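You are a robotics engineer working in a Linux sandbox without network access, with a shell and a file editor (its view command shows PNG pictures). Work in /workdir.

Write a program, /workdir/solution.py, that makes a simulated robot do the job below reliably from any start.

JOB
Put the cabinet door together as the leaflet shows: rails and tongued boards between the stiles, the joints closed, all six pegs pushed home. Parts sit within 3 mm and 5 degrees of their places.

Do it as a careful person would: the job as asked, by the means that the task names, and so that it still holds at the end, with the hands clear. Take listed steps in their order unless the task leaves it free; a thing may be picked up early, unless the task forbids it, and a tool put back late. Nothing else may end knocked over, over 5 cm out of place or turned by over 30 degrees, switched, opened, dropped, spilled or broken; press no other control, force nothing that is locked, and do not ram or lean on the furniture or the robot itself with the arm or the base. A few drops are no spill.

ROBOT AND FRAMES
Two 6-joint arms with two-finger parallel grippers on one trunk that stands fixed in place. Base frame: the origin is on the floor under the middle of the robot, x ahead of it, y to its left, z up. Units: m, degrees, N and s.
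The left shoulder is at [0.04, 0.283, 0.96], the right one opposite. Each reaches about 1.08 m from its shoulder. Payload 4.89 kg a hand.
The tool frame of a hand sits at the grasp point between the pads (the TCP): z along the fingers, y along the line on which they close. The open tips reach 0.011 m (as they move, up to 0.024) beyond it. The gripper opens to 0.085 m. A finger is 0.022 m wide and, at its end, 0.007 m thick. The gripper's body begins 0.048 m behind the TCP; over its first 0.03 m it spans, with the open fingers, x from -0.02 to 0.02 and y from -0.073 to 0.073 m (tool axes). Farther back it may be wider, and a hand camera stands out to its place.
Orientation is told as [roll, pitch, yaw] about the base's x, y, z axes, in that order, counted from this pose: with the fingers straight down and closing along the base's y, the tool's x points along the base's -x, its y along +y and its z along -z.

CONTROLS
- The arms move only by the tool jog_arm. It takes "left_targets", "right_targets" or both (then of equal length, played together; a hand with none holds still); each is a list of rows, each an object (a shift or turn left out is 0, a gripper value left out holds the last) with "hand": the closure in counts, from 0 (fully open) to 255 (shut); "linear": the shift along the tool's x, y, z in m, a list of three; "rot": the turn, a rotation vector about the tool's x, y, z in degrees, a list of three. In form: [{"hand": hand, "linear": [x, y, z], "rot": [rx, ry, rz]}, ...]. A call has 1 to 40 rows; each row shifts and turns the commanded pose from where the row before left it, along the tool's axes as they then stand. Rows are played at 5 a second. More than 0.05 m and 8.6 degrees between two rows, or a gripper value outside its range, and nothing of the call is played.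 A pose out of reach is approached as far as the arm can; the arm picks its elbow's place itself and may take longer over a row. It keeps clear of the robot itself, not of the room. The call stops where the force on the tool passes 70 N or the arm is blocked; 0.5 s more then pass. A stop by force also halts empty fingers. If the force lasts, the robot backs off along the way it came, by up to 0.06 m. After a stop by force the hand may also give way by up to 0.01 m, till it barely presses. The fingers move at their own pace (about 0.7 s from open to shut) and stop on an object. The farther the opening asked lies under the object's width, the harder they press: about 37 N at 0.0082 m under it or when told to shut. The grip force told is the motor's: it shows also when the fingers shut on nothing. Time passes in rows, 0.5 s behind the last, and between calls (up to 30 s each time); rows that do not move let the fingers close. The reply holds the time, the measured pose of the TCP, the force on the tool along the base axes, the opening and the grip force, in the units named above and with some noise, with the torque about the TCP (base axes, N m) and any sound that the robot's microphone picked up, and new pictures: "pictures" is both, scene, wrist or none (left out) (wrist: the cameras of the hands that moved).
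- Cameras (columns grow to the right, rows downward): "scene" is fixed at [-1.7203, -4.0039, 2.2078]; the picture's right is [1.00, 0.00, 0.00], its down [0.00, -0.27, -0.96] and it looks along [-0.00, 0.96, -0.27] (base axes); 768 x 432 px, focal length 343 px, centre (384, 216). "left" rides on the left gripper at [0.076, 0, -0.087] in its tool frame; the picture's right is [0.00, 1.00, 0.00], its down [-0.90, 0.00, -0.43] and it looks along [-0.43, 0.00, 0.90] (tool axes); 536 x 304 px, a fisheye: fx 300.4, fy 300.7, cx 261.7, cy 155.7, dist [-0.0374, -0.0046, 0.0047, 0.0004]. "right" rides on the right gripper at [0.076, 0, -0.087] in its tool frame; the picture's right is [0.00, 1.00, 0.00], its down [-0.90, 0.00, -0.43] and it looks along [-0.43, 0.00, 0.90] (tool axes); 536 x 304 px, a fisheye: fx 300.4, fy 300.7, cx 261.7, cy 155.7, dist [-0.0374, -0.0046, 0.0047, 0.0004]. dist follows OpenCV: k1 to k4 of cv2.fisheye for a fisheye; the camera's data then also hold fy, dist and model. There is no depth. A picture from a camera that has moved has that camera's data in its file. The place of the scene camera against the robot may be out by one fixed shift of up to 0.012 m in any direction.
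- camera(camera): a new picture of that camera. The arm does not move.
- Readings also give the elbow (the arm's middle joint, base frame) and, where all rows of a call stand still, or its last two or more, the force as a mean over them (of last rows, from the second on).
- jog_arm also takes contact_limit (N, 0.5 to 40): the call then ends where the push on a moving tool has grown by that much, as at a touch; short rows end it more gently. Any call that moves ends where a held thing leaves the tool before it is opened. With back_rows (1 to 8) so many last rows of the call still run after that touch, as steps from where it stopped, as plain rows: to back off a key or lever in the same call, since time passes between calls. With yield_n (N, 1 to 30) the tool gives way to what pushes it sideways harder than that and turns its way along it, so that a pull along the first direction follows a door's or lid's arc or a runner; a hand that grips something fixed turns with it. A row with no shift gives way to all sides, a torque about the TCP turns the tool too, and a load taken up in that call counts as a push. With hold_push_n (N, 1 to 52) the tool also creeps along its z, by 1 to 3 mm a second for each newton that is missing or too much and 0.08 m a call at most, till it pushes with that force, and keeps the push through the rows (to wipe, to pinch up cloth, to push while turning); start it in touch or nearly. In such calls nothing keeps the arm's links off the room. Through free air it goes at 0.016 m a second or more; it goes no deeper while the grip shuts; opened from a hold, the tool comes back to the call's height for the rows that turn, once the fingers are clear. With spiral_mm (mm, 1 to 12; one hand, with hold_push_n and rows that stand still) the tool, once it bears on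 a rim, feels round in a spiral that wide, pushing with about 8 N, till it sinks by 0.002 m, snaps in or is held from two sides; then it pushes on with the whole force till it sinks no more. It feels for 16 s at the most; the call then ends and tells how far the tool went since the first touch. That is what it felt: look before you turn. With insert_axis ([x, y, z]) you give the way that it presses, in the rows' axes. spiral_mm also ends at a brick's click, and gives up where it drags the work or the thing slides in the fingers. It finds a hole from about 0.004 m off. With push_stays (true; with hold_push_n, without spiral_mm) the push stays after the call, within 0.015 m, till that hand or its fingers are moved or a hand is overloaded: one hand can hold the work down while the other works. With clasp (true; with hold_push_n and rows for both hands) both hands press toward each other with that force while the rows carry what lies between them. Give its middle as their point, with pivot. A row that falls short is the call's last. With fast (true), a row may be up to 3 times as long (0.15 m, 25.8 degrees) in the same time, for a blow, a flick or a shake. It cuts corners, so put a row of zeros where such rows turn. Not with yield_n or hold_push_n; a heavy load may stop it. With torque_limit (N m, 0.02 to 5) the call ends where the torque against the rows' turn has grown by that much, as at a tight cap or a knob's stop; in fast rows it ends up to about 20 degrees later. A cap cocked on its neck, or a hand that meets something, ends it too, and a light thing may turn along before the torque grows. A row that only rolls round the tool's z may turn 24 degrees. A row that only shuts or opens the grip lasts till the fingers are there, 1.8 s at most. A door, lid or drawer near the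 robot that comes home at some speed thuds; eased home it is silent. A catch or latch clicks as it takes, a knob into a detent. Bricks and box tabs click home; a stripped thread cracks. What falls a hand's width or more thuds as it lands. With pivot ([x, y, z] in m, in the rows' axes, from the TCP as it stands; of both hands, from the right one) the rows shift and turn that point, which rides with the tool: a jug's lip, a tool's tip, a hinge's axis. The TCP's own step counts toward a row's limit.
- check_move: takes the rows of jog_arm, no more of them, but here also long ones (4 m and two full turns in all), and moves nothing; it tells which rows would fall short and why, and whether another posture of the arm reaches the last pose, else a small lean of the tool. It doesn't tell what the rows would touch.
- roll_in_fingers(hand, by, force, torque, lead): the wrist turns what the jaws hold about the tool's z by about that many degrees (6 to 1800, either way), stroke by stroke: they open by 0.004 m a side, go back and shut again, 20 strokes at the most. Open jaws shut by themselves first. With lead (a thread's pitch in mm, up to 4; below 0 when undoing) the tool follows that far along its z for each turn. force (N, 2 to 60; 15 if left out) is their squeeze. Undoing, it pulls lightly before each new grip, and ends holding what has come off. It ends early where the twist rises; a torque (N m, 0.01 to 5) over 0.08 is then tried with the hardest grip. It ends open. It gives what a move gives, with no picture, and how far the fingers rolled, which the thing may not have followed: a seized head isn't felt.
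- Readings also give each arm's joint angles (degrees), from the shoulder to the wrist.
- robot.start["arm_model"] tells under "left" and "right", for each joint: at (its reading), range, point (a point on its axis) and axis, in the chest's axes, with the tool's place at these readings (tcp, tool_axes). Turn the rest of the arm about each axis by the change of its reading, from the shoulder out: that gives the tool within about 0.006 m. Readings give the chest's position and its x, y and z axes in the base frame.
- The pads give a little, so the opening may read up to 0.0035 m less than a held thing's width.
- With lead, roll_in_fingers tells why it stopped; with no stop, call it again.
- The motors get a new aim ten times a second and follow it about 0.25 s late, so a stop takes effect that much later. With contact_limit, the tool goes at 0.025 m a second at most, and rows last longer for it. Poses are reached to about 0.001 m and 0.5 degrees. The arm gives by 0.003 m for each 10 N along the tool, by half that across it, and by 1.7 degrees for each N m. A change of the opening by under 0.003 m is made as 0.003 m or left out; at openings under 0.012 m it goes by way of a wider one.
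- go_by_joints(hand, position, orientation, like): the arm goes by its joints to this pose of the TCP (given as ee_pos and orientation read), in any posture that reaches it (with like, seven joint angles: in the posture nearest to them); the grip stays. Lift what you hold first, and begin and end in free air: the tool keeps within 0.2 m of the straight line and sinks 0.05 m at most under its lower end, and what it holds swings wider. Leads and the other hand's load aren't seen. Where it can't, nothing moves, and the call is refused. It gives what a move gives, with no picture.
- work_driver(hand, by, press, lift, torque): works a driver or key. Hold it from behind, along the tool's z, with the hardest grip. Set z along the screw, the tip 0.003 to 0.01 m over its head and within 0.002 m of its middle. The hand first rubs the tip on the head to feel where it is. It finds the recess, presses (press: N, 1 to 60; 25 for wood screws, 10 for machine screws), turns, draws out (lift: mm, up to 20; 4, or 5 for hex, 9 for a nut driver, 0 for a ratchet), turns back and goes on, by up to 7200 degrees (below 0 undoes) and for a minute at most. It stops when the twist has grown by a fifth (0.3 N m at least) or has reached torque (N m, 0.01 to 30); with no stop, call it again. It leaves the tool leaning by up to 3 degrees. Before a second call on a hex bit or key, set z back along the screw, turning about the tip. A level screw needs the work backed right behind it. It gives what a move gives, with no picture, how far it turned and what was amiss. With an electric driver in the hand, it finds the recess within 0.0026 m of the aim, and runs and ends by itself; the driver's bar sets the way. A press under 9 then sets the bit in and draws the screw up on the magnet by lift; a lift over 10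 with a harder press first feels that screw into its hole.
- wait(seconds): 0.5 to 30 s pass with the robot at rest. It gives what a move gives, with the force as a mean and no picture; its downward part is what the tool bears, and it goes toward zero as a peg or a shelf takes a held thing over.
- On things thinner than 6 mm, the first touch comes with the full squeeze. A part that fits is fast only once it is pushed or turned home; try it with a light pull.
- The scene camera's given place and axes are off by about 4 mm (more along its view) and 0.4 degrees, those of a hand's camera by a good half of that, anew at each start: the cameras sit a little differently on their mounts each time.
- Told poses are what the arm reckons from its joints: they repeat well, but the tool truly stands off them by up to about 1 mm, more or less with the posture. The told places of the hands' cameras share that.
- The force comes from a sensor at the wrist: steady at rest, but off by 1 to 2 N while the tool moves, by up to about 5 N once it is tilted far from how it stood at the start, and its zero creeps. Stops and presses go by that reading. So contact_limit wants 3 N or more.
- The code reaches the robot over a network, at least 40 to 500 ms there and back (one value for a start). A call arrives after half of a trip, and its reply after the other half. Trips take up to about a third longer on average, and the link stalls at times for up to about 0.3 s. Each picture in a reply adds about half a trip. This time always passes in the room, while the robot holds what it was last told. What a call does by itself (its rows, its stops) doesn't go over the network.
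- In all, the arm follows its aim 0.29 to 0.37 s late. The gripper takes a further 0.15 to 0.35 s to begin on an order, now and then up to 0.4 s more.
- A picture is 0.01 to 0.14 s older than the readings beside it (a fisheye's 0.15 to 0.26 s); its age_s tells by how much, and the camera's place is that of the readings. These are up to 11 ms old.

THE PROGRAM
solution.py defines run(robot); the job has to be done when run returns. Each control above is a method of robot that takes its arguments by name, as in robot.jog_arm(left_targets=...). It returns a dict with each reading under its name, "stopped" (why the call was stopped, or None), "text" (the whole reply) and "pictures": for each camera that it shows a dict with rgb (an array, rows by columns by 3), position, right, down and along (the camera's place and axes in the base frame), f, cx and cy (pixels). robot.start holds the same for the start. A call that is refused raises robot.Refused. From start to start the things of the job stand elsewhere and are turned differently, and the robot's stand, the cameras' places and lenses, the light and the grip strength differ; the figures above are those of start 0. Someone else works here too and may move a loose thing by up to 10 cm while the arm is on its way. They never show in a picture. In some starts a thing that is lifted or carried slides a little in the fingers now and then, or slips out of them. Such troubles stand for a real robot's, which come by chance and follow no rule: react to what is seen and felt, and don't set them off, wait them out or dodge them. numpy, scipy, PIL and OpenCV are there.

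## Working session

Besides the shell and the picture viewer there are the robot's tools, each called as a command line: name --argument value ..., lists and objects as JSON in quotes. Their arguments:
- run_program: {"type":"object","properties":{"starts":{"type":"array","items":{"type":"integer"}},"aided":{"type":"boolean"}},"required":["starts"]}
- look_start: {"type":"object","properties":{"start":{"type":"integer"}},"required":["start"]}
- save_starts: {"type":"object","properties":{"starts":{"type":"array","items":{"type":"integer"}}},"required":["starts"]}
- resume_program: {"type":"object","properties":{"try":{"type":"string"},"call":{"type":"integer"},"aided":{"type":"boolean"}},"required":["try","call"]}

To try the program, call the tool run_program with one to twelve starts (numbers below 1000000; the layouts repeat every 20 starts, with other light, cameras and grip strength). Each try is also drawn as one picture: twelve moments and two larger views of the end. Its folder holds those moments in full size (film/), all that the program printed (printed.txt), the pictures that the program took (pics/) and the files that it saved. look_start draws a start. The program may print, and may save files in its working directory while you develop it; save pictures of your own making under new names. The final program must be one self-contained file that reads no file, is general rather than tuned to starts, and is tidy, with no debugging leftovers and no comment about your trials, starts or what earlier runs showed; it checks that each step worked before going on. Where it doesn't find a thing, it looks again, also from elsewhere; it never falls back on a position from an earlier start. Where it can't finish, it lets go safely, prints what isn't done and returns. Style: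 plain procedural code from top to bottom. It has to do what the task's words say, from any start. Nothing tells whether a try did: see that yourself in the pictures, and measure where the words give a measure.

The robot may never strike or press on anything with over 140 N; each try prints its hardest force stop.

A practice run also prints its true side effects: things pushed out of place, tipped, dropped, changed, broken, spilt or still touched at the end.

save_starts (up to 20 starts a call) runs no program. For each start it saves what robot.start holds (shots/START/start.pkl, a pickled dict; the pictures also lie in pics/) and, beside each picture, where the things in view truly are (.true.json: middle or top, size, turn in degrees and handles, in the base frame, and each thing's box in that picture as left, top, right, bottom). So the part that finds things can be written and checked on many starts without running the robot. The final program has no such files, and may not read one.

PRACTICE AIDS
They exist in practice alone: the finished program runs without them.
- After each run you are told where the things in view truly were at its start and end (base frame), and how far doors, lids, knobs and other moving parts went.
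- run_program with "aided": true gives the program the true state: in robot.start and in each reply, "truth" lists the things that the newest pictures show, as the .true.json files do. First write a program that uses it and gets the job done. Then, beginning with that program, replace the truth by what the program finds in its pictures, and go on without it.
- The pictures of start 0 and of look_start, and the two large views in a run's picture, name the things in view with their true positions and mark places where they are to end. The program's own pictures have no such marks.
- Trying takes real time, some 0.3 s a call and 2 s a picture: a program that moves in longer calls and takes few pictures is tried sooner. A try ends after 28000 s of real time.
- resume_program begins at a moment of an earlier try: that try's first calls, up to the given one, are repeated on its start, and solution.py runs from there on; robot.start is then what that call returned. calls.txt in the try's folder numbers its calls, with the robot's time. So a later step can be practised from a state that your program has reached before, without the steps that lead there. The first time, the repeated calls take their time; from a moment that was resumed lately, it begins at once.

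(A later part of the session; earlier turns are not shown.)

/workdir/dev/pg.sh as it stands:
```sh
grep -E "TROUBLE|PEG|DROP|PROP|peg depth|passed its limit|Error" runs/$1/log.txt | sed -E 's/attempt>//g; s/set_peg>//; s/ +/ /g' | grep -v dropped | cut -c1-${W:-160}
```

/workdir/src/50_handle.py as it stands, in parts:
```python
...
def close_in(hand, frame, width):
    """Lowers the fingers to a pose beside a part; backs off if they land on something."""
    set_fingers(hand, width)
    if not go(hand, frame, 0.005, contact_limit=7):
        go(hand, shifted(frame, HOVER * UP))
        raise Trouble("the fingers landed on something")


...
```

run_program --starts '[100,102,104,107,109,111]' --aided true

```text
start 100: the program ran to its end; ended at 2225 s after 989 calls; force stops 0; side effects: none; picture: runs/044_start100/film.png
truly, at the start (base frame, m): plain door stile middle [0.88, -0.103, 0.751], turned 120.0 degrees; knobbed door stile middle [0.683, -0.067, 0.764], turned -87.0 degrees; door rail middle [0.935, 0.172, 0.751], turned -89.0 degrees; door rail middle [0.847, 0.244, 0.751], turned -92.0 degrees; door rail middle [0.83, 0.314, 0.751], turned -92.0 degrees; tongued board middle [0.742, -0.325, 0.749], turned -89.0 degrees; tongued board middle [0.753, -0.444, 0.749], turned -91.0 degrees; tongued board middle [0.912, -0.329, 0.749], turned -94.0 degrees; tongued board middle [0.938, -0.42, 0.749], turned -88.0 degrees; door peg middle [0.671, 0.358, 0.768], turned -87.0 degrees; door peg middle [0.673, 0.32, 0.768], turned -87.0 degrees; door peg middle [0.674, 0.282, 0.768], turned -87.0 degrees; door peg middle [0.676, 0.244, 0.768], turned -87.0 degrees; door peg middle [0.678, 0.207, 0.768], turned -87.0 degrees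; door peg middle [0.68, 0.169, 0.768], turned -87.0 degrees; peg block middle [0.675, 0.263, 0.75], turned -87.0 degrees
truly, at the end (base frame, m): plain door stile middle [0.658, -0.052, 0.751], turned 93.0 degrees; knobbed door stile middle [0.822, -0.044, 0.764], turned 93.0 degrees; door rail middle [0.74, -0.048, 0.751], turned -87.0 degrees; door rail middle [0.733, 0.1, 0.751], turned -87.0 degrees; door rail middle [0.747, -0.196, 0.751], turned -87.0 degrees; tongued board middle [0.744, -0.147, 0.749], turned -87.0 degrees; tongued board middle [0.737, 0.0, 0.749], turned -87.0 degrees; tongued board middle [0.742, -0.096, 0.749], turned -87.0 degrees; tongued board middle [0.735, 0.052, 0.749], turned -87.0 degrees; door peg middle [0.823, -0.192, 0.761], turned -122.0 degrees; door peg middle [0.816, -0.044, 0.761], turned -111.0 degrees; door peg middle [0.809, 0.104, 0.761], turned -97.0 degrees; door peg middle [0.671, -0.199, 0.761], turned -102.0 degrees; door peg middle [0.664, -0.052, 0.761], turned 15.0 degrees; door peg middle [0.657, 0.096, 0.761], turned 43.0 degrees; peg block middle [0.675, 0.274, 0.75], turned -87.0 degrees
The door is together, and all six pegs are home.
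calls 989 real 2014

start 102: the program ran to its end; ended at 600 s after 279 calls; force stops 0; side effects: none; picture: runs/044_start102/film.png
truly, at the start (base frame, m): plain door stile middle [0.873, -0.094, 0.751], turned -108.0 degrees; knobbed door stile middle [0.704, -0.134, 0.764], turned -92.0 degrees; door rail middle [0.868, 0.127, 0.751], turned -91.0 degrees; door rail middle [0.944, 0.201, 0.751], turned -91.0 degrees; door rail middle [0.838, 0.318, 0.751], turned 55.0 degrees; tongued board middle [0.741, -0.358, 0.749], turned -91.0 degrees; tongued board middle [0.728, -0.44, 0.749], turned -101.0 degrees; tongued board middle [0.923, -0.324, 0.749], turned -93.0 degrees; tongued board middle [0.978, -0.467, 0.749], turned -126.0 degrees; door peg middle [0.691, 0.291, 0.768], turned -84.0 degrees; door peg middle [0.695, 0.254, 0.768], turned -84.0 degrees; door peg middle [0.699, 0.216, 0.768], turned -84.0 degrees; door peg middle [0.703, 0.178, 0.768], turned -84.0 degrees; door peg middle [0.707, 0.14, 0.768], turned -84.0 degrees; door peg middle [0.71, 0.102, 0.768], turned -84.0 degrees; peg block middle [0.701, 0.197, 0.75], turned -84.0 degrees
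truly, at the end (base frame, m): plain door stile middle [1.064, 0.352, 0.751], turned -80.0 degrees; knobbed door stile middle [0.798, -0.57, 0.764], turned -180.0 degrees; door rail middle [0.981, 0.306, 0.751], turned 60.0 degrees; door rail middle [0.969, 0.185, 0.751], turned -80.0 degrees; door rail middle [0.838, 0.318, 0.751], turned 55.0 degrees; tongued board middle [0.741, -0.358, 0.749], turned -91.0 degrees; tongued board middle [0.728, -0.44, 0.749], turned -101.0 degrees; tongued board middle [0.923, -0.324, 0.749], turned -93.0 degrees; tongued board middle [0.978, -0.467, 0.749], turned -126.0 degrees; door peg middle [0.691, 0.291, 0.768], turned -84.0 degrees; door peg middle [0.695, 0.254, 0.768], turned -84.0 degrees; door peg middle [0.699, 0.216, 0.768], turned -84.0 degrees; door peg middle [0.702, 0.178, 0.768], turned -85.0 degrees; door peg middle [0.706, 0.141, 0.768], turned -83.0 degrees; door peg middle [0.713, 0.104, 0.768], turned -73.0 degrees; peg block middle [0.701, 0.197, 0.75], turned -84.0 degrees
Stopped: there is no way for the right hand. Not fitted: 3 x rail, 4 x board, 1 x knobbed stile, 6 x peg
calls 279 real 489

start 104: the program ran to its end; ended at 1786 s after 766 calls; force stops 0; side effects: none; picture: runs/044_start104/film.png
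truly, at the start (base frame, m): plain door stile middle [0.924, -0.115, 0.751], turned -128.0 degrees; knobbed door stile middle [0.727, -0.063, 0.764], turned -84.0 degrees; door rail middle [0.892, 0.138, 0.751], turned 118.0 degrees; door rail middle [0.913, 0.25, 0.751], turned -93.0 degrees; door rail middle [0.904, 0.354, 0.751], turned -74.0 degrees; tongued board middle [0.721, -0.343, 0.749], turned -88.0 degrees; tongued board middle [0.727, -0.421, 0.749], turned -82.0 degrees; tongued board middle [0.891, -0.311, 0.749], turned -91.0 degrees; tongued board middle [0.952, -0.431, 0.749], turned -100.0 degrees; door peg middle [0.683, 0.385, 0.768], turned -85.0 degrees; door peg middle [0.687, 0.347, 0.768], turned -85.0 degrees; door peg middle [0.69, 0.309, 0.768], turned -85.0 degrees; door peg middle [0.694, 0.271, 0.768], turned -85.0 degrees; door peg middle [0.697, 0.233, 0.768], turned -85.0 degrees; door peg middle [0.7, 0.196, 0.768], turned -85.0 degrees; peg block middle [0.692, 0.29, 0.75], turned -85.0 degrees
truly, at the end (base frame, m): plain door stile middle [0.658, -0.036, 0.751], turned 91.0 degrees; knobbed door stile middle [0.823, -0.034, 0.764], turned 91.0 degrees; door rail middle [0.739, 0.113, 0.751], turned 91.0 degrees; door rail middle [0.741, -0.035, 0.751], turned -89.0 degrees; door rail middle [0.743, -0.183, 0.751], turned -89.0 degrees; tongued board middle [0.741, -0.083, 0.749], turned -89.0 degrees; tongued board middle [0.739, 0.065, 0.749], turned -89.0 degrees; tongued board middle [0.742, -0.135, 0.749], turned -89.0 degrees; tongued board middle [0.739, 0.013, 0.749], turned -89.0 degrees; door peg middle [0.819, -0.182, 0.761], turned -120.0 degrees; door peg middle [0.817, -0.034, 0.761], turned -110.0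 degrees; door peg middle [0.666, -0.184, 0.761], turned -117.0 degrees; door peg middle [0.665, -0.036, 0.761], turned -105.0 degrees; door peg middle [0.663, 0.112, 0.761], turned -92.0 degrees; peg block middle [0.692, 0.29, 0.75], turned -85.0 degrees
The door is together, and all six pegs are home.
calls 766 real 1532

start 107: the program ran to its end; ended at 1465 s after 755 calls; force stops 0; side effects: none; picture: runs/044_start107/film.png
truly, at the start (base frame, m): plain door stile middle [0.893, -0.072, 0.751], turned -38.0 degrees; knobbed door stile middle [0.67, -0.103, 0.764], turned -93.0 degrees; door rail middle [0.955, 0.123, 0.751], turned -86.0 degrees; door rail middle [0.881, 0.211, 0.751], turned -91.0 degrees; door rail middle [0.895, 0.312, 0.751], turned -87.0 degrees; tongued board middle [0.707, -0.353, 0.749], turned -79.0 degrees; tongued board middle [0.738, -0.482, 0.749], turned -72.0 degrees; tongued board middle [1.011, -0.251, 0.749], turned -101.0 degrees; tongued board middle [0.948, -0.501, 0.749], turned -66.0 degrees; door peg middle [0.69, 0.301, 0.768], turned -86.0 degrees; door peg middle [0.692, 0.263, 0.768], turned -86.0 degrees; door peg middle [0.695, 0.225, 0.768], turned -86.0 degrees; door peg middle [0.697, 0.187, 0.768], turned -86.0 degrees; door peg middle [0.7, 0.149, 0.768], turned -86.0 degrees; door peg middle [0.702, 0.111, 0.768], turned -86.0 degrees; peg block middle [0.696, 0.206, 0.75], turned -86.0 degrees
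truly, at the end (base frame, m): plain door stile middle [0.653, -0.114, 0.751], turned 89.0 degrees; knobbed door stile middle [0.817, -0.117, 0.764], turned 89.0 degrees; door rail middle [0.735, -0.115, 0.751], turned -91.0 degrees; door rail middle [0.738, 0.033, 0.751], turned -91.0 degrees; door rail middle [0.733, -0.263, 0.751], turned -91.0 degrees; tongued board middle [0.733, -0.215, 0.749], turned -91.0 degrees; tongued board middle [0.737, -0.015, 0.749], turned -91.0 degrees; tongued board middle [0.734, -0.164, 0.749], turned 89.0 degrees; tongued board middle [0.736, -0.067, 0.749], turned -91.0 degrees; door peg middle [0.809, -0.265, 0.761], turned -124.0 degrees; door peg middle [0.811, -0.117, 0.761], turned -117.0 degrees; door peg middle [0.814, 0.031, 0.761], turned -97.0 degrees; door peg middle [0.657, -0.262, 0.761], turned -114.0 degrees; door peg middle [0.659, -0.114, 0.761], turned -101.0 degrees; door peg middle [0.662, 0.034, 0.761], turned -89.0 degrees; peg block middle [0.696, 0.206, 0.75], turned -86.0 degrees
The door is together, and all six pegs are home.
calls 755 real 1338

start 109: the program ran to its end; ended at 1559 s after 753 calls; force stops 0; side effects: none; picture: runs/044_start109/film.png
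truly, at the start (base frame, m): plain door stile middle [0.887, -0.049, 0.751], turned 122.0 degrees; knobbed door stile middle [0.701, -0.084, 0.764], turned -101.0 degrees; door rail middle [0.871, 0.171, 0.751], turned -89.0 degrees; door rail middle [0.842, 0.257, 0.751], turned -87.0 degrees; door rail middle [0.902, 0.337, 0.751], turned -84.0 degrees; tongued board middle [0.726, -0.314, 0.749], turned -84.0 degrees; tongued board middle [0.829, -0.491, 0.749], turned -89.0 degrees; tongued board middle [0.892, -0.312, 0.749], turned -111.0 degrees; tongued board middle [0.885, -0.413, 0.749], turned -94.0 degrees; door peg middle [0.678, 0.357, 0.768], turned -83.0 degrees; door peg middle [0.682, 0.319, 0.768], turned -83.0 degrees; door peg middle [0.686, 0.281, 0.768], turned -83.0 degrees; door peg middle [0.691, 0.243, 0.768], turned -83.0 degrees; door peg middle [0.695, 0.206, 0.768], turned -83.0 degrees; door peg middle [0.7, 0.168, 0.768], turned -83.0 degrees; peg block middle [0.689, 0.262, 0.75], turned -83.0 degrees
truly, at the end (base frame, m): plain door stile middle [0.653, -0.056, 0.751], turned 91.0 degrees; knobbed door stile middle [0.817, -0.052, 0.764], turned 91.0 degrees; door rail middle [0.732, 0.094, 0.751], turned -89.0 degrees; door rail middle [0.735, -0.054, 0.751], turned -89.0 degrees; door rail middle [0.738, -0.202, 0.751], turned -89.0 degrees; tongued board middle [0.736, -0.102, 0.749], turned -89.0 degrees; tongued board middle [0.733, -0.005, 0.749], turned -88.0 degrees; tongued board middle [0.737, -0.154, 0.749], turned -88.0 degrees; tongued board middle [0.732, 0.046, 0.749], turned -89.0 degrees; door peg middle [0.814, -0.2, 0.761], turned -116.0 degrees; door peg middle [0.811, -0.052, 0.761], turned -107.0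 degrees; door peg middle [0.808, 0.096, 0.761], turned -95.0 degrees; door peg middle [0.662, -0.204, 0.761], turned -114.0 degrees; door peg middle [0.659, -0.056, 0.761], turned -103.0 degrees; door peg middle [0.656, 0.092, 0.761], turned -85.0 degrees; peg block middle [0.689, 0.262, 0.75], turned -83.0 degrees
The door is together, and all six pegs are home.
calls 753 real 1396

start 111: the program ran to its end; ended at 830 s after 363 calls; force stops 0; side effects: none; picture: runs/044_start111/film.png
truly, at the start (base frame, m): plain door stile middle [0.89, -0.036, 0.751], turned -52.0 degrees; knobbed door stile middle [0.668, -0.093, 0.764], turned -93.0 degrees; door rail middle [0.877, 0.167, 0.751], turned -90.0 degrees; door rail middle [0.877, 0.236, 0.751], turned -93.0 degrees; door rail middle [0.927, 0.359, 0.751], turned -76.0 degrees; tongued board middle [0.728, -0.329, 0.749], turned -99.0 degrees; tongued board middle [0.757, -0.448, 0.749], turned -94.0 degrees; tongued board middle [0.902, -0.261, 0.749], turned -89.0 degrees; tongued board middle [0.981, -0.428, 0.749], turned -80.0 degrees; door peg middle [0.728, 0.41, 0.768], turned -92.0 degrees; door peg middle [0.727, 0.372, 0.768], turned -92.0 degrees; door peg middle [0.726, 0.334, 0.768], turned -92.0 degrees; door peg middle [0.725, 0.296, 0.768], turned -92.0 degrees; door peg middle [0.724, 0.258, 0.768], turned -92.0 degrees; door peg middle [0.723, 0.22, 0.768], turned -92.0 degrees; peg block middle [0.725, 0.315, 0.75], turned -92.0 degrees
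truly, at the end (base frame, m): plain door stile middle [0.744, -0.126, 0.751], turned -147.0 degrees; knobbed door stile middle [0.811, -0.54, 0.764], turned -180.0 degrees; door rail middle [0.611, -0.087, 0.751], turned 30.0 degrees; door rail middle [0.952, 0.21, 0.751], turned 30.0 degrees; door rail middle [0.927, 0.359, 0.751], turned -76.0 degrees; tongued board middle [0.728, -0.329, 0.749], turned -99.0 degrees; tongued board middle [0.757, -0.448, 0.749], turned -94.0 degrees; tongued board middle [0.902, -0.261, 0.749], turned -89.0 degrees; tongued board middle [0.981, -0.428, 0.749], turned -80.0 degrees; door peg middle [0.727, 0.411, 0.768], turned -90.0 degrees; door peg middle [0.727, 0.373, 0.768], turned -90.0 degrees; door peg middle [0.727, 0.335, 0.768], turned -90.0 degrees; door peg middle [0.727, 0.297, 0.768], turned -90.0 degrees; door peg middle [0.727, 0.259, 0.768], turned -90.0 degrees; door peg middle [0.732, 0.226, 0.769], turned -67.0 degrees; peg block middle [0.727, 0.316, 0.75], turned -90.0 degrees
Stopped: the door is not where it was. Not fitted: 3 x rail, 4 x board, 1 x knobbed stile, 6 x peg
calls 363 real 655
```

```bash
cd /workdir; for r in 102 111 100 104 107 109; do echo == $r; W=150 dev/pg.sh 044_start$r | grep -v "peg depth" | uniq -c | sed 's/^ *1 //' | head -40; done
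```

```text
== 102
 !! TROUBLE fit_part>inspect>relocate_door the door is not where it was
 !! TROUBLE fit_part>inspect the rail is not where it was
DROP still held
DROP rail [0.7751 0.0859 0.7895]
 PROP rail [ 0.788 0.087 0.62 16.09 13.234 8.981] 0.65 [([0.79, 0.086, 0.768], -92.0, 16)] cpu 4
 !! TROUBLE carry>carry>lay_down>look_here the rail is not where it was
 PROP rail [ 0.979 0.306 149.55 7.456 -8.538 -0.255] 0.69 [([0.98, 0.306, 0.76], -120.0, 9), ([0.944, 0.201, 0.751], -91.0, 0), ([0.838, 0.318, 0.751]
 !! TROUBLE carry>carry>lay_down>look_here the rail is not where it was
 PROP rail [ 0.845 0.13 -0.178 7.987 -8.792 0.317] 0.78 [([0.842, 0.131, 0.76], 90.0, 9), ([0.944, 0.201, 0.751], -91.0, 0)] cpu 4
 !! TROUBLE carry>carry>lay_down>look_here the rail is not where it was
 PROP rail [ 0.983 0.305 149.501 4.264 4.724 2.449] 0.83 [([0.981, 0.307, 0.757], 59.0, 5), ([0.944, 0.201, 0.751], -91.0, 0), ([0.838, 0.318, 0.751],
 !! TROUBLE lay_flat>set_aside>carry>carry something lies where the rail should go
 PROP rail [ 0.982 0.305 149.629] 0.87 [([0.981, 0.306, 0.751], 60.0, 0), ([0.944, 0.201, 0.751], -91.0, 0), ([0.838, 0.318, 0.751], 55.0, 0)] cpu 4
      5  !! TROUBLE take_for_sliding>take_positions>travel>way_to there is no way for the right hand
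== 111
 !! TROUBLE fit_part>inspect>relocate_door the door is not where it was
 !! TROUBLE fit_part>inspect the rail is not where it was
DROP rail [0.777 0.1986 0.8366]
 PROP rail [0.767 0.151 1.873] 0.69 [([0.766, 0.15, 0.751], -88.0, 0)] cpu 4
DROP rail [0.7776 0.1985 0.8366]
 PROP rail [0.777 0.171 3.393] 0.70 [([0.776, 0.17, 0.751], -87.0, 0)] cpu 4
DROP rail [0.7774 0.1986 0.8366]
 PROP rail [0.782 0.177 4.955] 0.71 [([0.782, 0.175, 0.751], -85.0, 0)] cpu 4
 !! TROUBLE fit_part>bring>carry>carry something lies where the rail should go
DROP rail [0.7777 0.1985 0.8366]
 PROP rail [0.785 0.18 5.554] 0.71 [([0.784, 0.179, 0.751], -84.0, 0)] cpu 4
DROP rail [0.7778 0.1988 0.8366]
 PROP rail [0.785 0.181 4.638] 0.71 [([0.784, 0.18, 0.751], -85.0, 0)] cpu 4
 !! TROUBLE fit_part>bring>carry>carry something lies where the rail should go
DROP still held
DROP rail [0.7774 0.1985 0.7906]
 PROP rail None 0.00 [([0.766, 0.197, 0.788], -90.0, 17)] cpu 4
 !! TROUBLE assemble>find_lost a plain stile is not to be found
 PROP plain stile [ 0.675 0.104 271.9 6.944 0.024 19.698] 0.97 [([0.67, 0.102, 0.757], 92.0, 18)] cpu 9
 !! TROUBLE fit_part>inspect>relocate_door the door is not where it was
== 100
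DROP rail [0.8168 0.1841 0.8137]
 PROP rail [ 0.847 0.247 177.645] 0.92 [([0.935, 0.172, 0.751], -89.0, 0), ([0.847, 0.246, 0.751], -92.0, 0)] cpu 4
DROP rail [0.8323 0.2165 0.8137]
 PROP rail [ 0.847 0.241 177.375] 0.99 [([0.935, 0.172, 0.751], -89.0, 0), ([0.847, 0.241, 0.751], -93.0, 0), ([0.83, 0.314, 0.751], -92.0, 0)] cpu 4
DROP rail [0.8164 0.1825 0.814 ]
 PROP rail [0.843 0.233 9.26 ] 0.99 [([0.935, 0.172, 0.751], -89.0, 0), ([0.844, 0.232, 0.751], -81.0, 0)] cpu 4
DROP rail [0.8255 0.1985 0.8138]
 PROP rail [ 0.843 0.235 18.825] 1.00 [([0.935, 0.172, 0.751], -89.0, 0), ([0.843, 0.234, 0.751], -71.0, 0)] cpu 4
DROP rail [0.8286 0.2068 0.8137]
 PROP rail [ 0.84 0.236 15.061] 1.00 [([0.935, 0.172, 0.751], -89.0, 0), ([0.841, 0.235, 0.751], -75.0, 0), ([0.83, 0.314, 0.751], -92.0, 0)] cpu 4
DROP rail [0.8009 0.0905 0.8159]
 PROP rail [ 0.732 -0.056 -1.765 4.021 1.941 1.518] 0.69 [([0.734, -0.06, 0.751], -91.0, 0), ([0.735, 0.088, 0.751], -91.0, 0), ([0.814, 0.151, 0.751]
 !! TROUBLE lay_flat>set_aside>carry>carry something lies where the rail should go
 PROP rail [ 0.72 0.079 178.085 11.012 1.835 2.827] 0.48 [([0.733, -0.059, 0.751], -90.0, 0), ([0.734, 0.089, 0.751], -90.0, 0)] cpu 4
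 !! TROUBLE lay_flat>set_aside no room to set the rail aside
 PROP rail [0.813 0.151 0.78 ] 0.88 [([0.733, -0.059, 0.751], -90.0, 0), ([0.734, 0.089, 0.751], -90.0, 0), ([0.814, 0.151, 0.751], -89.0, 0)] cpu 3
DROP board [ 0.8222 -0.1831 0.8126]
 PROP board [ 0.827 -0.241 78.371 8.458 -8.285 0.738] 1.00 [([0.739, -0.147, 0.749], -88.0, 0), ([0.826, -0.243, 0.759], -11.0, 9), ([0.737, -0.095, 0
 !! TROUBLE draw_peg>take_peg>nip the fingers missed the peg
 PEG 0.17 0.98 [0.682 0.192 0.766 0.16 0.987 0.002] [([0.683, 0.191, 0.765], 90)] next 0.71
 PEG 0.02 0.99 [0.682 0.193 0.766 0.168 0.985 0.038] [([0.683, 0.191, 0.765], 90)] next 0.45
 PEG plan peg right [80. 39. 0.] -> [ -1. -50. -1.] [ 0.6856 -0.3386]
 PEG 0.17 0.94 [ 0.691 -0.338 0.758 -0.011 -0.009 1. ] [([0.691, -0.339, 0.758], 180)] next 0.64
 PEG 0.02 0.98 [ 0.691 -0.338 0.76 -0.014 -0. 1. ] [([0.691, -0.339, 0.758], 180)] next 0.10
 !! TROUBLE draw_peg>take_peg>nip the fingers missed the peg
 PEG 0.17 0.99 [0.68 0.231 0.766 0.129 0.992 0.005] [([0.68, 0.23, 0.765], 90)] next 0.77
 PEG 0.02 1.00 [0.68 0.231 0.766 0.143 0.99 0.003] [([0.68, 0.23, 0.765], 90)] next 0.00
 PEG plan peg right [81. 39. 0.] -> [ -1. -50. -1.] [ 0.6856 -0.3386]
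 PEG 0.17 0.97 [ 0.69 -0.339 0.759 -0.018 -0.009 1. ] [([0.69, -0.34, 0.758], 180)] next 0.64
 PEG 0.02 0.99 [ 0.69 -0.34 0.761 -0.017 -0.011 1. ] [([0.69, -0.34, 0.758], 180)] next 0.10
== 104
DROP rail [0.8626 0.1425 0.8132]
 PROP rail [0.732 0.112 1.149 4.58 2.932 2.525] 0.63 [([0.734, 0.109, 0.751], 92.0, 0), ([0.891, 0.2, 0.751], -91.0, 0)] cpu 4
 !! TROUBLE lay_flat>set_aside>carry>carry something lies where the rail should go
 PROP rail None 0.00 [([0.734, 0.11, 0.751], 92.0, 1)] cpu 4
DROP rail [0.8749 0.1667 0.8132]
 PROP rail [0.732 0.113 0.943 5.021 2.945 3.125] 0.66 [([0.734, 0.11, 0.751], 92.0, 1), ([0.891, 0.206, 0.751], -89.0, 0)] cpu 4
 !! TROUBLE lay_flat>set_aside>carry>carry something lies where the rail should go
 PROP rail None 0.00 [([0.736, 0.111, 0.751], 91.0, 0)] cpu 4
DROP rail [0.8746 0.1716 0.8132]
 PROP rail [0.889 0.208 0.779] 0.98 [([0.736, 0.111, 0.751], 91.0, 0), ([0.89, 0.207, 0.751], -89.0, 0)] cpu 3
DROP rail [0.8743 0.1725 0.8135]
 PROP rail [0.891 0.208 2.798] 0.98 [([0.736, 0.111, 0.751], 91.0, 0), ([0.891, 0.208, 0.751], -87.0, 0)] cpu 4
DROP board [ 0.7841 -0.2437 0.8121]
 PROP board [ 0.733 -0.321 2.911 4.844 -4.762 0.869] 0.65 [([0.732, -0.323, 0.749], -88.0, 0), ([0.744, -0.133, 0.749], -89.0, 0)] cpu 2
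DROP knobbed stile [ 0.849 -0.2363 0.8131]
 PROP knobbed stile [ 0.821 -0.278 140.593 12.228 -3.694 -4.712] 0.82 [([0.821, -0.28, 0.778], 140.0, 6)] cpu 9
== 107
DROP rail [0.8258 0.1231 0.8363]
 PROP rail [ 0.865 0.185 -3.194] 0.93 [([0.865, 0.186, 0.751], -93.0, 0)] cpu 4
DROP rail [0.846 0.1553 0.8362]
 PROP rail [ 0.863 0.185 -0.114] 0.99 [([0.955, 0.123, 0.751], -86.0, 0), ([0.863, 0.186, 0.751], -90.0, 0)] cpu 4
DROP rail [0.8263 0.1255 0.8362]
 PROP rail [0.865 0.179 4.409] 0.99 [([0.866, 0.18, 0.751], -86.0, 0)] cpu 4
DROP rail [0.8463 0.1508 0.8124]
 PROP rail [0.863 0.181 8.046] 1.00 [([0.955, 0.123, 0.751], -86.0, 0), ([0.863, 0.182, 0.751], -82.0, 0)] cpu 4
DROP rail [0.8446 0.1524 0.8123]
 PROP rail [0.863 0.177 6.765] 1.00 [([0.955, 0.123, 0.751], -86.0, 0), ([0.863, 0.178, 0.751], -83.0, 0)] cpu 4
DROP rail [0.8848 0.0323 0.8137]
 PROP rail [ 0.925 0.085 176.979] 0.95 [([0.925, 0.086, 0.751], -93.0, 0), ([0.734, 0.03, 0.751], -90.0, 0)] cpu 4
DROP rail [0.9016 0.0563 0.8136]
 PROP rail [ 0.925 0.09 177.208] 0.99 [([0.926, 0.091, 0.751], -93.0, 0), ([0.734, 0.03, 0.751], -90.0, 0)] cpu 4
== 109
DROP rail [0.8124 0.1188 0.8115]
 PROP rail [ 0.829 0.197 -0.217] 0.81 [([0.735, 0.092, 0.751], -90.0, 0), ([0.829, 0.198, 0.751], -90.0, 0)] cpu 4
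DROP rail [0.8213 0.1625 0.8116]
 PROP rail [ 0.829 0.197 175.611] 0.94 [([0.735, 0.092, 0.751], -90.0, 0), ([0.829, 0.197, 0.751], -95.0, 0)] cpu 4
 !! TROUBLE carry>grip>grip>close_in the fingers landed on something
DROP rail [0.8363 0.1308 0.8116]
 PROP rail [ 0.871 0.24 -0.708] 0.80 [([0.735, 0.092, 0.751], -90.0, 0)] cpu 4
DROP rail [0.8351 0.13 0.8116]
 PROP rail [ 0.866 0.214 176.398] 0.91 [([0.735, 0.092, 0.751], -90.0, 0), ([0.866, 0.214, 0.751], -94.0, 0)] cpu 4
DROP board [ 0.7689 -0.2527 0.8105]
 PROP board [ 0.726 -0.315 4.284] 1.00 [([0.727, -0.315, 0.749], -86.0, 0), ([0.735, -0.153, 0.749], -89.0, 0)] cpu 2
DROP board [ 0.8544 -0.2292 0.8118]
 PROP board [ 0.847 -0.3 5.303 4.797 -1.134 6.775] 0.62 [([0.85, -0.302, 0.749], -86.0, 0), ([0.737, -0.153, 0.749], -90.0, 0)] cpu 3
DROP board [ 0.8625 -0.2274 0.8118]
 PROP board [ 0.857 -0.307 -1.127 8.275 8.06 -1.088] 0.64 [([0.858, -0.309, 0.749], -89.0, 0), ([0.737, -0.153, 0.749], -90.0, 0)] cpu 2
```

```bash
cd /workdir && for r in 102 111; do echo == $r; n=$(grep -n "door is not where" runs/044_start$r/log.txt | head -1 | cut -d: -f1); sed -n "$((n-32)),$((n+26))p" runs/044_start$r/log.txt | grep -v "match update \(board\|peg\|knobbed\)" | sed -E 's/attempt>//g; s/fit_part>//; s/ +/ /g; s/contact_limit/cl/' | cut -c1-175; done
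```

```text
== 102
80 t=184 hover_over>travel>follow>follow L 4 [0.8142, 0.0283, 0.84] [0.0, 0.2, -0.2] F [0.1, -0.1, 0.0] w 0.0852 
81 grip>hover_over>look_here>take_view camera left
 match update rail [0.774, 0.0286, -0.3205] 1.00 0.61 (-0.0 -0.4 -0.3)
 match update rail [0.9436, 0.2002, 179.0345] 1.00 0.36 (-0.4 -0.8 0.0)
 match update rail [0.8383, 0.3191, 144.2625] 1.00 0.35 (0.3 -1.1 -0.7)
82 t=186 grip>grip>close_in>set_fingers L 1 [0.8141, 0.0282, 0.84] [0.0, -0.3, -0.2] F [-0.2, 0.0, -0.1] w 0.0591 
83 t=190 take_for_sliding>grip>grip>close_in L 16 {'cl': 7} [0.8141, 0.0282, 0.7645] [0.0, -0.3, -0.2] F [0.5, -0.5, 0.0] w 0.0591 
84 t=192 take_for_sliding>grip>grip>set_fingers L 1 [0.8142, 0.0281, 0.7647] [0.0, -0.2, -0.2] F [0.3, -0.4, -0.5] w 0.0441 g33 
85 take_for_sliding>grip>grip>take_view camera left
 match grip rail [0.7743, 0.0281, -0.6905] 0.92 0.42 (0.3 -0.9 0.3)
 grip rail left in tool mm [0.1 0.5 0. ] deg [-0. -0.2 -0.49]
86 t=195 feed>slide L 12 {'cl': 25} [0.785, 0.03, 0.7647] [0.1, -1.1, 0.6] F [-0.9, 0.8, 1.7] w 0.0441 g32 ["stopped in row 12 (left hand): the force on the tool changed by as
87 t=197 feed>let_go>set_fingers L 1 [0.7855, 0.0284, 0.764] [0.1, -0.2, 0.6] F [0.3, 0.5, -0.2] w 0.0513 
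88 t=199 feed>let_go L 4 [0.7873, 0.0286, 0.8384] [0.1, -0.2, 0.6] F [0.6, -0.6, -0.3] w 0.0513 
89 t=201 take_positions>travel>follow>follow L 6 [0.873, 0.0268, 0.8405] [-0.3, -7.3, -0.4] F [0.0, 0.0, -0.1] w 0.0132 
90 t=202 press>take_positions R 3 [0.6142, 0.0124, 0.7618] [-0.1, -27.2, -0.1] F [-0.7, -0.8, -0.9] w 0.0696 
91 t=204 press>close_in>set_fingers L 1 [0.8729, 0.0269, 0.8404] [-0.3, -7.3, -0.4] F [0.0, -0.3, -0.1] w 0.0132 
92 t=207 press>close_in L 15 {'cl': 7} [0.8713, 0.0278, 0.7674] [-0.3, -7.7, 0.1] F [0.6, 0.1, 0.3] w 0.0132 
93 t=209 press L 5 [0.8526, 0.0286, 0.7678] [0.2, -8.6, 0.0] F [10.5, 1.2, -0.5] w 0.0132 ('oF', [-8.9, -1.2, -0.3], 0.7614) 
94 t=212 press L 5 [0.8395, 0.0308, 0.7706] [0.1, -10.0, 0.8] F [41.0, 2.1, 0.6] w 0.0132 ('oF', [-39.9, -1.7, 1.2], 0.7604) 
95 t=213 press L 2 [0.839, 0.0304, 0.7705] [0.0, -10.5, 1.0] F [0.5, 0.3, 0.8] w 0.0132 ['stopped in row 1 (right hand): the held thing left the tool; the commanded pose is no
96 t=215 press>resume R 4 [0.6073, 0.0138, 0.7609] [0.0, -26.4, 1.1] F [-20.4, 1.0, -2.2] w 0.0705 g3 ('oF', [20.2, -0.3, 0.0], 0.773) 
97 t=217 press>resume L 4 [0.835, 0.0326, 0.7712] [-0.3, -10.7, 0.8] F [46.9, 0.5, 5.5] w 0.0132 ('oF', [-48.8, 0.4, 0.1], 0.759) 
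98 t=218 press L 1 [0.8341, 0.0327, 0.7714] [-0.3, -11.2, 1.0] F [57.4, -0.6, 2.3] w 0.0132 ('oF', [-56.5, -0.8, 7.1], 0.7618) 
99 t=220 press L 12 [0.8509, 0.0294, 0.7705] [-0.3, -8.8, 0.2] F [1.6, 1.2, -0.7] w 0.0132 ['stopped in row 6 (right hand): the held thing left the tool; the commanded pose is
100 t=222 press>resume R 2 [0.6112, 0.0138, 0.7613] [0.2, -27.0, 0.3] F [-7.9, 1.5, 0.3] w 0.0708 g2 ('oF', [6.0, -0.5, -0.2], 0.7709) 
101 t=224 press>resume L 7 [0.8617, 0.0282, 0.843] [0.0, -7.8, -0.2] F [0.6, -0.1, -0.2] w 0.0132 
102 t=226 travel>park>way_to>stand_back R 8 [0.6032, 0.0128, 0.8364] [0.1, -27.2, -0.3] F [-0.4, -0.4, -0.9] w 0.0699 
103 t=230 travel>park>follow>follow R 13 [0.4772, -0.3689, 0.9986] [0.0, -0.2, -0.3] F [0.2, -0.1, 0.2] w 0.0849 
104 t=232 views_of>travel>follow>follow L 7 [0.7332, 0.0285, 0.8925] [0.2, 0.0, -0.2] F [0.3, 0.3, 0.1] w 0.0852 
105 inspect>views_of>take_view camera left
 relocate weak plain stile 0.00 (57.6 -2.2 -0.0)
 !! TROUBLE inspect>relocate_door the door is not where it was
106 t=234 views_of>travel>follow>follow L 5 [0.7294, 0.0286, 0.952] [-0.3, 0.1, -0.2] F [0.3, 0.0, 0.8] w 0.0852 
107 views_of>take_view camera left
 match update rail [0.838, 0.3177, 145.3482] 0.87 0.88 (-0.2 0.2 0.3)
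108 t=238 travel>park>follow>follow L 13 [0.4798, 0.3684, 0.9989] [-0.3, 0.0, -0.2] F [0.8, -0.3, 0.3] w 0.0852 
109 t=241 views_of>travel>follow>follow R 11 [0.6422, -0.1197, 0.9717] [0.0, 0.0, -0.3] F [-0.2, -0.4, 0.6] w 0.0849 
110 find_lost>views_of>take_view camera right
 match update rail [0.8383, 0.3176, 145.9959] 0.86 0.57 (-0.5 0.2 1.0)
 match search plain stile [0.6541, -0.0626, -89.8719] 1.00 1.00 (0.6 0.1 0.1)
111 t=245 travel>park>follow>follow R 10 [0.4797, -0.3702, 0.9994] [0.1, 0.0, -0.3] F [0.1, 0.1, 0.3] w 0.0849 
112 t=248 views_of>travel>follow>follow L 13 [0.7353, 0.0851, 0.8916] [0.1, 0.0, -0.1] F [0.1, 1.3, 0.1] w 0.0852 
113 inspect>views_of>take_view camera left
 match relocate plain stile [0.654, -0.0629, -89.797] 1.00 0.50 (0.9 -0.0 0.2)
 relocate weak rail 0.00 (-21.5 62.4 0.2)
114 t=252 views_of>travel>follow>follow L 9 [0.7328, 0.0926, 0.8919] [0.0, -0.1, 39.9] F [0.6, 0.4, -0.1] w 0.0852 
115 inspect>views_of>take_view camera left
 match relocate plain stile [0.6538, -0.0634, -89.971] 1.00 0.26 (1.4 -0.2 0.0)
 relocate weak rail 0.00 (-21.2 61.6 0.0)
116 t=256 views_of>travel>follow>follow L 15 [0.7327, 0.0772, 0.8919] [0.0, 0.0, -40.0] F [0.6, 0.1, 0.4] w 0.0852 
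117 inspect>views_of>take_view camera left
 match relocate plain stile [0.6542, -0.0627, -89.8718] 1.00 0.77 (0.7 0.2 0.1)
 relocate weak rail 0.00 (-21.1 62.5 0.1)
== 111
80 t=200 feed>take_for_sliding>take_positions R 2 [0.614, 0.1302, 0.764] [0.1, -27.1, -0.1] F [-0.7, -0.7, 1.4] w 0.0705 
81 t=202 hover_over>travel>follow>follow L 4 [0.815, 0.1475, 0.8407] [0.1, 0.0, 0.0] F [-0.4, 0.7, -1.3] w 0.0852 
82 grip>hover_over>look_here>take_view camera left
 match update rail [0.7749, 0.1473, -0.0928] 1.00 0.61 (0.9 1.3 -0.1)
 match update rail [0.8773, 0.2375, 177.2891] 0.96 0.67 (0.2 1.5 0.3)
 match update rail [0.9272, 0.3602, 14.0853] 1.00 0.42 (0.5 1.1 0.1)
83 t=204 grip>grip>close_in>set_fingers L 1 [0.815, 0.1475, 0.8407] [0.1, 0.0, 0.0] F [0.0, 0.7, -1.0] w 0.0591 
84 t=208 take_for_sliding>grip>grip>close_in L 16 {'cl': 7} [0.8159, 0.1475, 0.7652] [0.1, 0.1, 0.0] F [0.2, 0.9, -0.4] w 0.0591 
85 t=211 take_for_sliding>grip>grip>set_fingers L 1 [0.816, 0.1474, 0.7655] [0.1, 0.0, 0.0] F [1.1, 1.1, 0.0] w 0.0441 g31 
86 take_for_sliding>grip>grip>take_view camera left
 match grip rail [0.7753, 0.1484, 0.3546] 0.93 0.38 (1.3 1.4 0.4)
 grip rail left in tool mm [-0.7 -1.2 0. ] deg [-0.1 -0. 0.35]
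87 t=216 feed>slide L 12 {'cl': 25} [0.785, 0.1482, 0.7673] [0.0, -1.3, 0.5] F [23.1, 1.6, -0.3] w 0.0441 g32 ('oF', [-22.5, -1.4, 1.8], 0.7616) 
88 t=217 feed>let_go>set_fingers L 1 [0.7778, 0.1464, 0.7645] [0.1, 0.1, 0.1] F [0.8, 1.1, -1.0] w 0.0513 ['stopped in row 1 (right hand): the held thing left the tool; the co
89 t=218 feed>let_go>set_fingers>resume L 1 [0.7778, 0.1464, 0.7644] [0.1, 0.2, 0.0] F [0.9, 0.9, -0.6] w 0.0513 
90 t=220 feed>let_go L 4 [0.7773, 0.1466, 0.8402] [0.1, 0.1, 0.0] F [0.7, 1.2, -0.2] w 0.0513 
91 t=222 take_positions>travel>follow>follow L 6 [0.8742, 0.1481, 0.843] [0.1, 0.2, 0.0] F [0.2, 1.4, -0.3] w 0.0132 
92 t=223 press>take_positions R 1 [0.6151, 0.131, 0.7634] [-0.1, -27.2, 0.2] F [-0.3, -0.5, 0.4] w 0.0708 
93 t=224 press>close_in>set_fingers L 1 [0.8742, 0.1481, 0.843] [0.1, 0.2, 0.0] F [0.4, 1.4, -0.4] w 0.0132 
94 t=228 press>close_in L 16 {'cl': 7} [0.8743, 0.1476, 0.7678] [0.1, -0.3, 0.5] F [0.1, 1.1, -0.4] w 0.0132 
95 t=231 press L 5 [0.8549, 0.1479, 0.7675] [0.1, -0.8, 0.6] F [9.4, 2.2, 0.0] w 0.0132 ('oF', [-9.5, -0.7, 0.9], 0.7622) 
96 t=234 press L 5 [0.8425, 0.15, 0.7707] [-0.4, -2.4, 0.8] F [37.7, 1.8, -0.2] w 0.0132 ('oF', [-38.4, -2.7, 3.2], 0.761) 
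97 t=237 press L 3 [0.837, 0.1512, 0.7698] [-0.4, -3.2, 1.3] F [53.2, 3.6, -0.1] w 0.0132 ('oF', [-50.7, -2.0, 1.4], 0.7593) 
98 t=239 press L 12 [0.8505, 0.148, 0.7678] [-0.4, -1.4, 0.8] F [2.2, 0.2, -0.5] w 0.0132 ['stopped in row 5 (right hand): the held thing left the tool; the commanded pose is 
99 t=241 press>resume R 2 [0.6114, 0.1319, 0.7618] [0.0, -26.3, 0.6] F [-11.6, -1.1, -0.7] w 0.0708 ('oF', [13.0, 0.3, -1.6], 0.7684) 
100 t=243 press>resume L 8 [0.864, 0.1479, 0.8425] [0.1, 0.2, 0.3] F [0.2, 0.8, -1.1] w 0.0132 
101 t=246 travel>park>way_to>stand_back R 8 [0.6064, 0.1307, 0.8381] [0.2, -27.0, 0.0] F [-0.2, -1.0, 1.0] w 0.0705 
102 t=250 travel>park>follow>follow R 16 [0.4789, -0.3689, 0.999] [-0.1, -0.2, 0.2] F [0.9, -0.4, 0.1] w 0.0852 
103 t=252 views_of>travel>follow>follow L 7 [0.7358, 0.1481, 0.8934] [0.0, 0.4, 0.3] F [1.2, 1.1, -1.0] w 0.0849 
104 inspect>views_of>take_view camera left
 relocate weak plain stile 0.00 (51.0 0.2 0.2)
 !! TROUBLE inspect>relocate_door the door is not where it was
105 t=255 views_of>travel>follow>follow L 5 [0.7319, 0.1472, 0.9532] [0.0, -0.1, -0.2] F [0.3, 0.3, -0.4] w 0.0849 
106 views_of>take_view camera left
 match update rail [0.8772, 0.2374, 177.315] 0.98 0.86 (0.1 1.4 0.3)
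 match update rail [0.9271, 0.3597, 13.7857] 1.00 0.35 (0.2 0.7 -0.2)
107 t=259 travel>park>follow>follow L 11 [0.4801, 0.3713, 0.9992] [-0.1, -0.1, -0.2] F [0.1, 0.7, -1.0] w 0.0849 
108 t=262 views_of>travel>follow>follow R 14 [0.6457, -0.0016, 0.9729] [0.1, 0.0, 0.1] F [0.9, -0.2, -0.9] w 0.0852 
109 find_lost>views_of>take_view camera right
 match search plain stile [0.6558, 0.0514, -89.8692] 1.00 1.00 (-1.4 0.8 0.1)
110 t=268 travel>park>follow>follow R 13 [0.4798, -0.3691, 1.0006] [0.1, 0.0, 0.2] F [1.2, -0.3, 0.5] w 0.0852 
111 t=271 views_of>travel>follow>follow L 12 [0.738, 0.1999, 0.8931] [0.2, -0.2, 0.3] F [0.0, 1.9, -0.1] w 0.0849 
112 inspect>views_of>take_view camera left
 match relocate plain stile [0.6561, 0.0519, -89.8563] 1.00 0.50 (-1.9 1.1 0.1)
 relocate weak rail 0.00 (-20.3 55.1 0.1)
113 t=275 views_of>travel>follow>follow L 9 [0.735, 0.2077, 0.8932] [-0.2, 0.1, 40.4] F [0.8, 0.8, 0.0] w 0.0849 
114 inspect>views_of>take_view camera left
 match relocate plain stile [0.6566, 0.0517, -89.828] 1.00 0.26 (-1.7 1.6 0.2)
 relocate weak rail 0.00 (-19.8 54.9 0.2)
115 t=279 views_of>travel>follow>follow L 15 [0.7347, 0.1924, 0.8935] [0.0, -0.1, -39.9] F [0.1, 0.7, 0.2] w 0.0849 
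116 inspect>views_of>take_view camera left
 match relocate plain stile [0.656, 0.0519, -89.9182] 1.00 0.78 (-1.9 1.0 0.1)
 relocate weak rail 0.00 (-20.2 55.0 0.1)
```

```bash
cd /workdir && grep -H -E "TROUBLE.*(door is not|has moved|not where|not in the fingers|landed|lies where)" runs/0{2[5-9],3[0-5]}_*/log.txt | sed -E 's/runs\///; s/\/log.txt: *!! TROUBLE//; s/attempt>//g' | uniq -c | cut -c1-140 | head -60
```

```text
      1 030_start100 carry>grip>grip>close_in the fingers landed on something
      4 030_start100 feed>take_for_sliding>grip>grip the board is not in the fingers as it should be
      1 030_start100 fit_part>inspect>relocate_door the door is not where it was
      1 030_start100 carry>grip>grip>close_in the fingers landed on something
      4 030_start102 fit_part>inspect>relocate_door the door is not where it was
      1 030_start102 grip>grip>hover_over>look_here the board is not where it was
      7 030_start103 feed>take_for_sliding>grip>grip the board is not in the fingers as it should be
      2 030_start103 grip>grip>hover_over>look_here the board is not where it was
      8 030_start104 grip>grip>hover_over>look_here the board is not where it was
      3 030_start106 feed>take_for_sliding>grip>grip the board is not in the fingers as it should be
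      2 030_start106 fit_part>press>close_in the fingers landed on something
      8 030_start106 fit_part>bring>carry>carry something lies where the knobbed stile should go
      1 030_start107 bring>set_aside>carry>carry something lies where the knobbed stile should go
      1 030_start107 fit_part>inspect>relocate_door the door is not where it was
      1 030_start107 fit_part>bring>carry>carry something lies where the board should go
      2 030_start107 fit_part>inspect>relocate_door the door is not where it was
      1 030_start108 lay_stile>bring>drag>look_here the plain stile is not where it was
      8 030_start108 grip>grip>hover_over>look_here the rail is not where it was
      7 030_start109 feed>take_for_sliding>grip>grip the board is not in the fingers as it should be
      1 030_start109 fit_part>inspect>relocate_door the door is not where it was
      3 030_start110 feed>take_for_sliding>grip>grip the board is not in the fingers as it should be
      1 030_start111 carry>carry>grip>grip the board is not in the fingers as it should be
      1 030_start111 grip>grip>hover_over>look_here the board is not where it was
      8 030_start118 feed>take_for_sliding>grip>grip the board is not in the fingers as it should be
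      1 033_start100 take_for_sliding>grip>grip>close_in the fingers landed on something
      1 033_start104 take_for_sliding>grip>grip>close_in the fingers landed on something
      1 033_start107 grip>grip>hover_over>look_here the plain stile is not where it was
      1 033_start112 carry>grip>grip>close_in the fingers landed on something
      1 033_start114 carry>carry>grip>grip the rail is not in the fingers as it should be
      1 033_start114 fit_part>inspect>relocate_door the door is not where it was
      1 033_start115 carry>grip>grip>close_in the fingers landed on something
      1 033_start116 feed>take_for_sliding>grip>grip the board is not in the fingers as it should be
      1 033_start117 carry>grip>grip>close_in the fingers landed on something
      1 033_start117 feed>take_for_sliding>grip>grip the board is not in the fingers as it should be
      1 033_start117 fit_part>inspect>relocate_door the door is not where it was
      3 033_start117 square_rails>press>close_in the fingers landed on something
      5 033_start117 square_rails>press>take_positions>close_in the fingers landed on something
      1 033_start118 fit_part>bring>drag>look_here the board is not where it was
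      1 035_start117 grip>grip>hover_over>look_here the plain stile is not where it was
      1 035_start117 feed>take_for_sliding>grip>grip the board is not in the fingers as it should be
      1 035_start128 lay_stile>bring>drag>look_here the plain stile is not where it was
      1 035_start128 fit_part>inspect>relocate_door the door is not where it was
      4 035_start128 feed>take_for_sliding>grip>grip the board is not in the fingers as it should be
```

```bash
cd /workdir && for r in 033_start114 033_start117 035_start128; do echo == $r; n=$(grep -n "TROUBLE.*door is not where" runs/$r/log.txt | head -1 | cut -d: -f1); sed -n "1,${n}p" runs/$r/log.txt | grep -E "saved" | tail -1;  sed -n "1,${n}p" runs/$r/log.txt | grep -E "match (relocate|update|search) plain" | tail -1; sed -n "${n},\$p" runs/$r/log.txt | grep -E "match (relocate|update|search) plain|seat_error|TROUBLE" | head -5 | cut -c1-140; done
```

```text
== 033_start114
== saved fit_part_knobbed 443
     match relocate plain stile [0.648, -0.0623, -90.5592] 0.79 0.26 
  !! TROUBLE attempt>fit_part>inspect>relocate_door the door is not where it was
     match search plain stile [0.804, -0.0702, 85.1773] 0.96 0.37 
  !! TROUBLE assemble>attempt>attempt>find_lost a plain stile is not to be found
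     match search plain stile [0.804, -0.0706, 85.1914] 0.96 0.37 
  !! TROUBLE assemble>attempt>attempt>find_lost a plain stile is not to be found
== 033_start117
== saved fit_part_board 422
     match update plain stile [0.7034, -0.0538, -89.7684] 0.68 0.60 
  !! TROUBLE attempt>fit_part>inspect>relocate_door the door is not where it was
     match search plain stile [0.6882, -0.0364, -103.7354] 0.85 0.84 
     match relocate plain stile [0.6882, -0.0359, -103.8016] 0.97 0.66 
     seat_error fit_part board -0.048 side -0.0 out -0.6 turn -0.18
     match relocate plain stile [0.6881, -0.0364, -103.833] 0.99 0.69 
== 035_start128
== saved fit_part_board 246
     match relocate plain stile [0.7049, -0.019, -89.1162] 0.97 0.57 
  !! TROUBLE attempt>fit_part>inspect>relocate_door the door is not where it was
     match relocate plain stile [0.7097, 0.0013, -104.0483] 0.77 0.63 
     seat_error fit_part board 0.048 side -1.1 out 0.3 turn 1.94
     match relocate plain stile [0.7106, 0.0055, -103.9818] 0.99 0.70 
     seat_error fit_part board -0.1 side 394.7 out 230.4 turn 18.54
```

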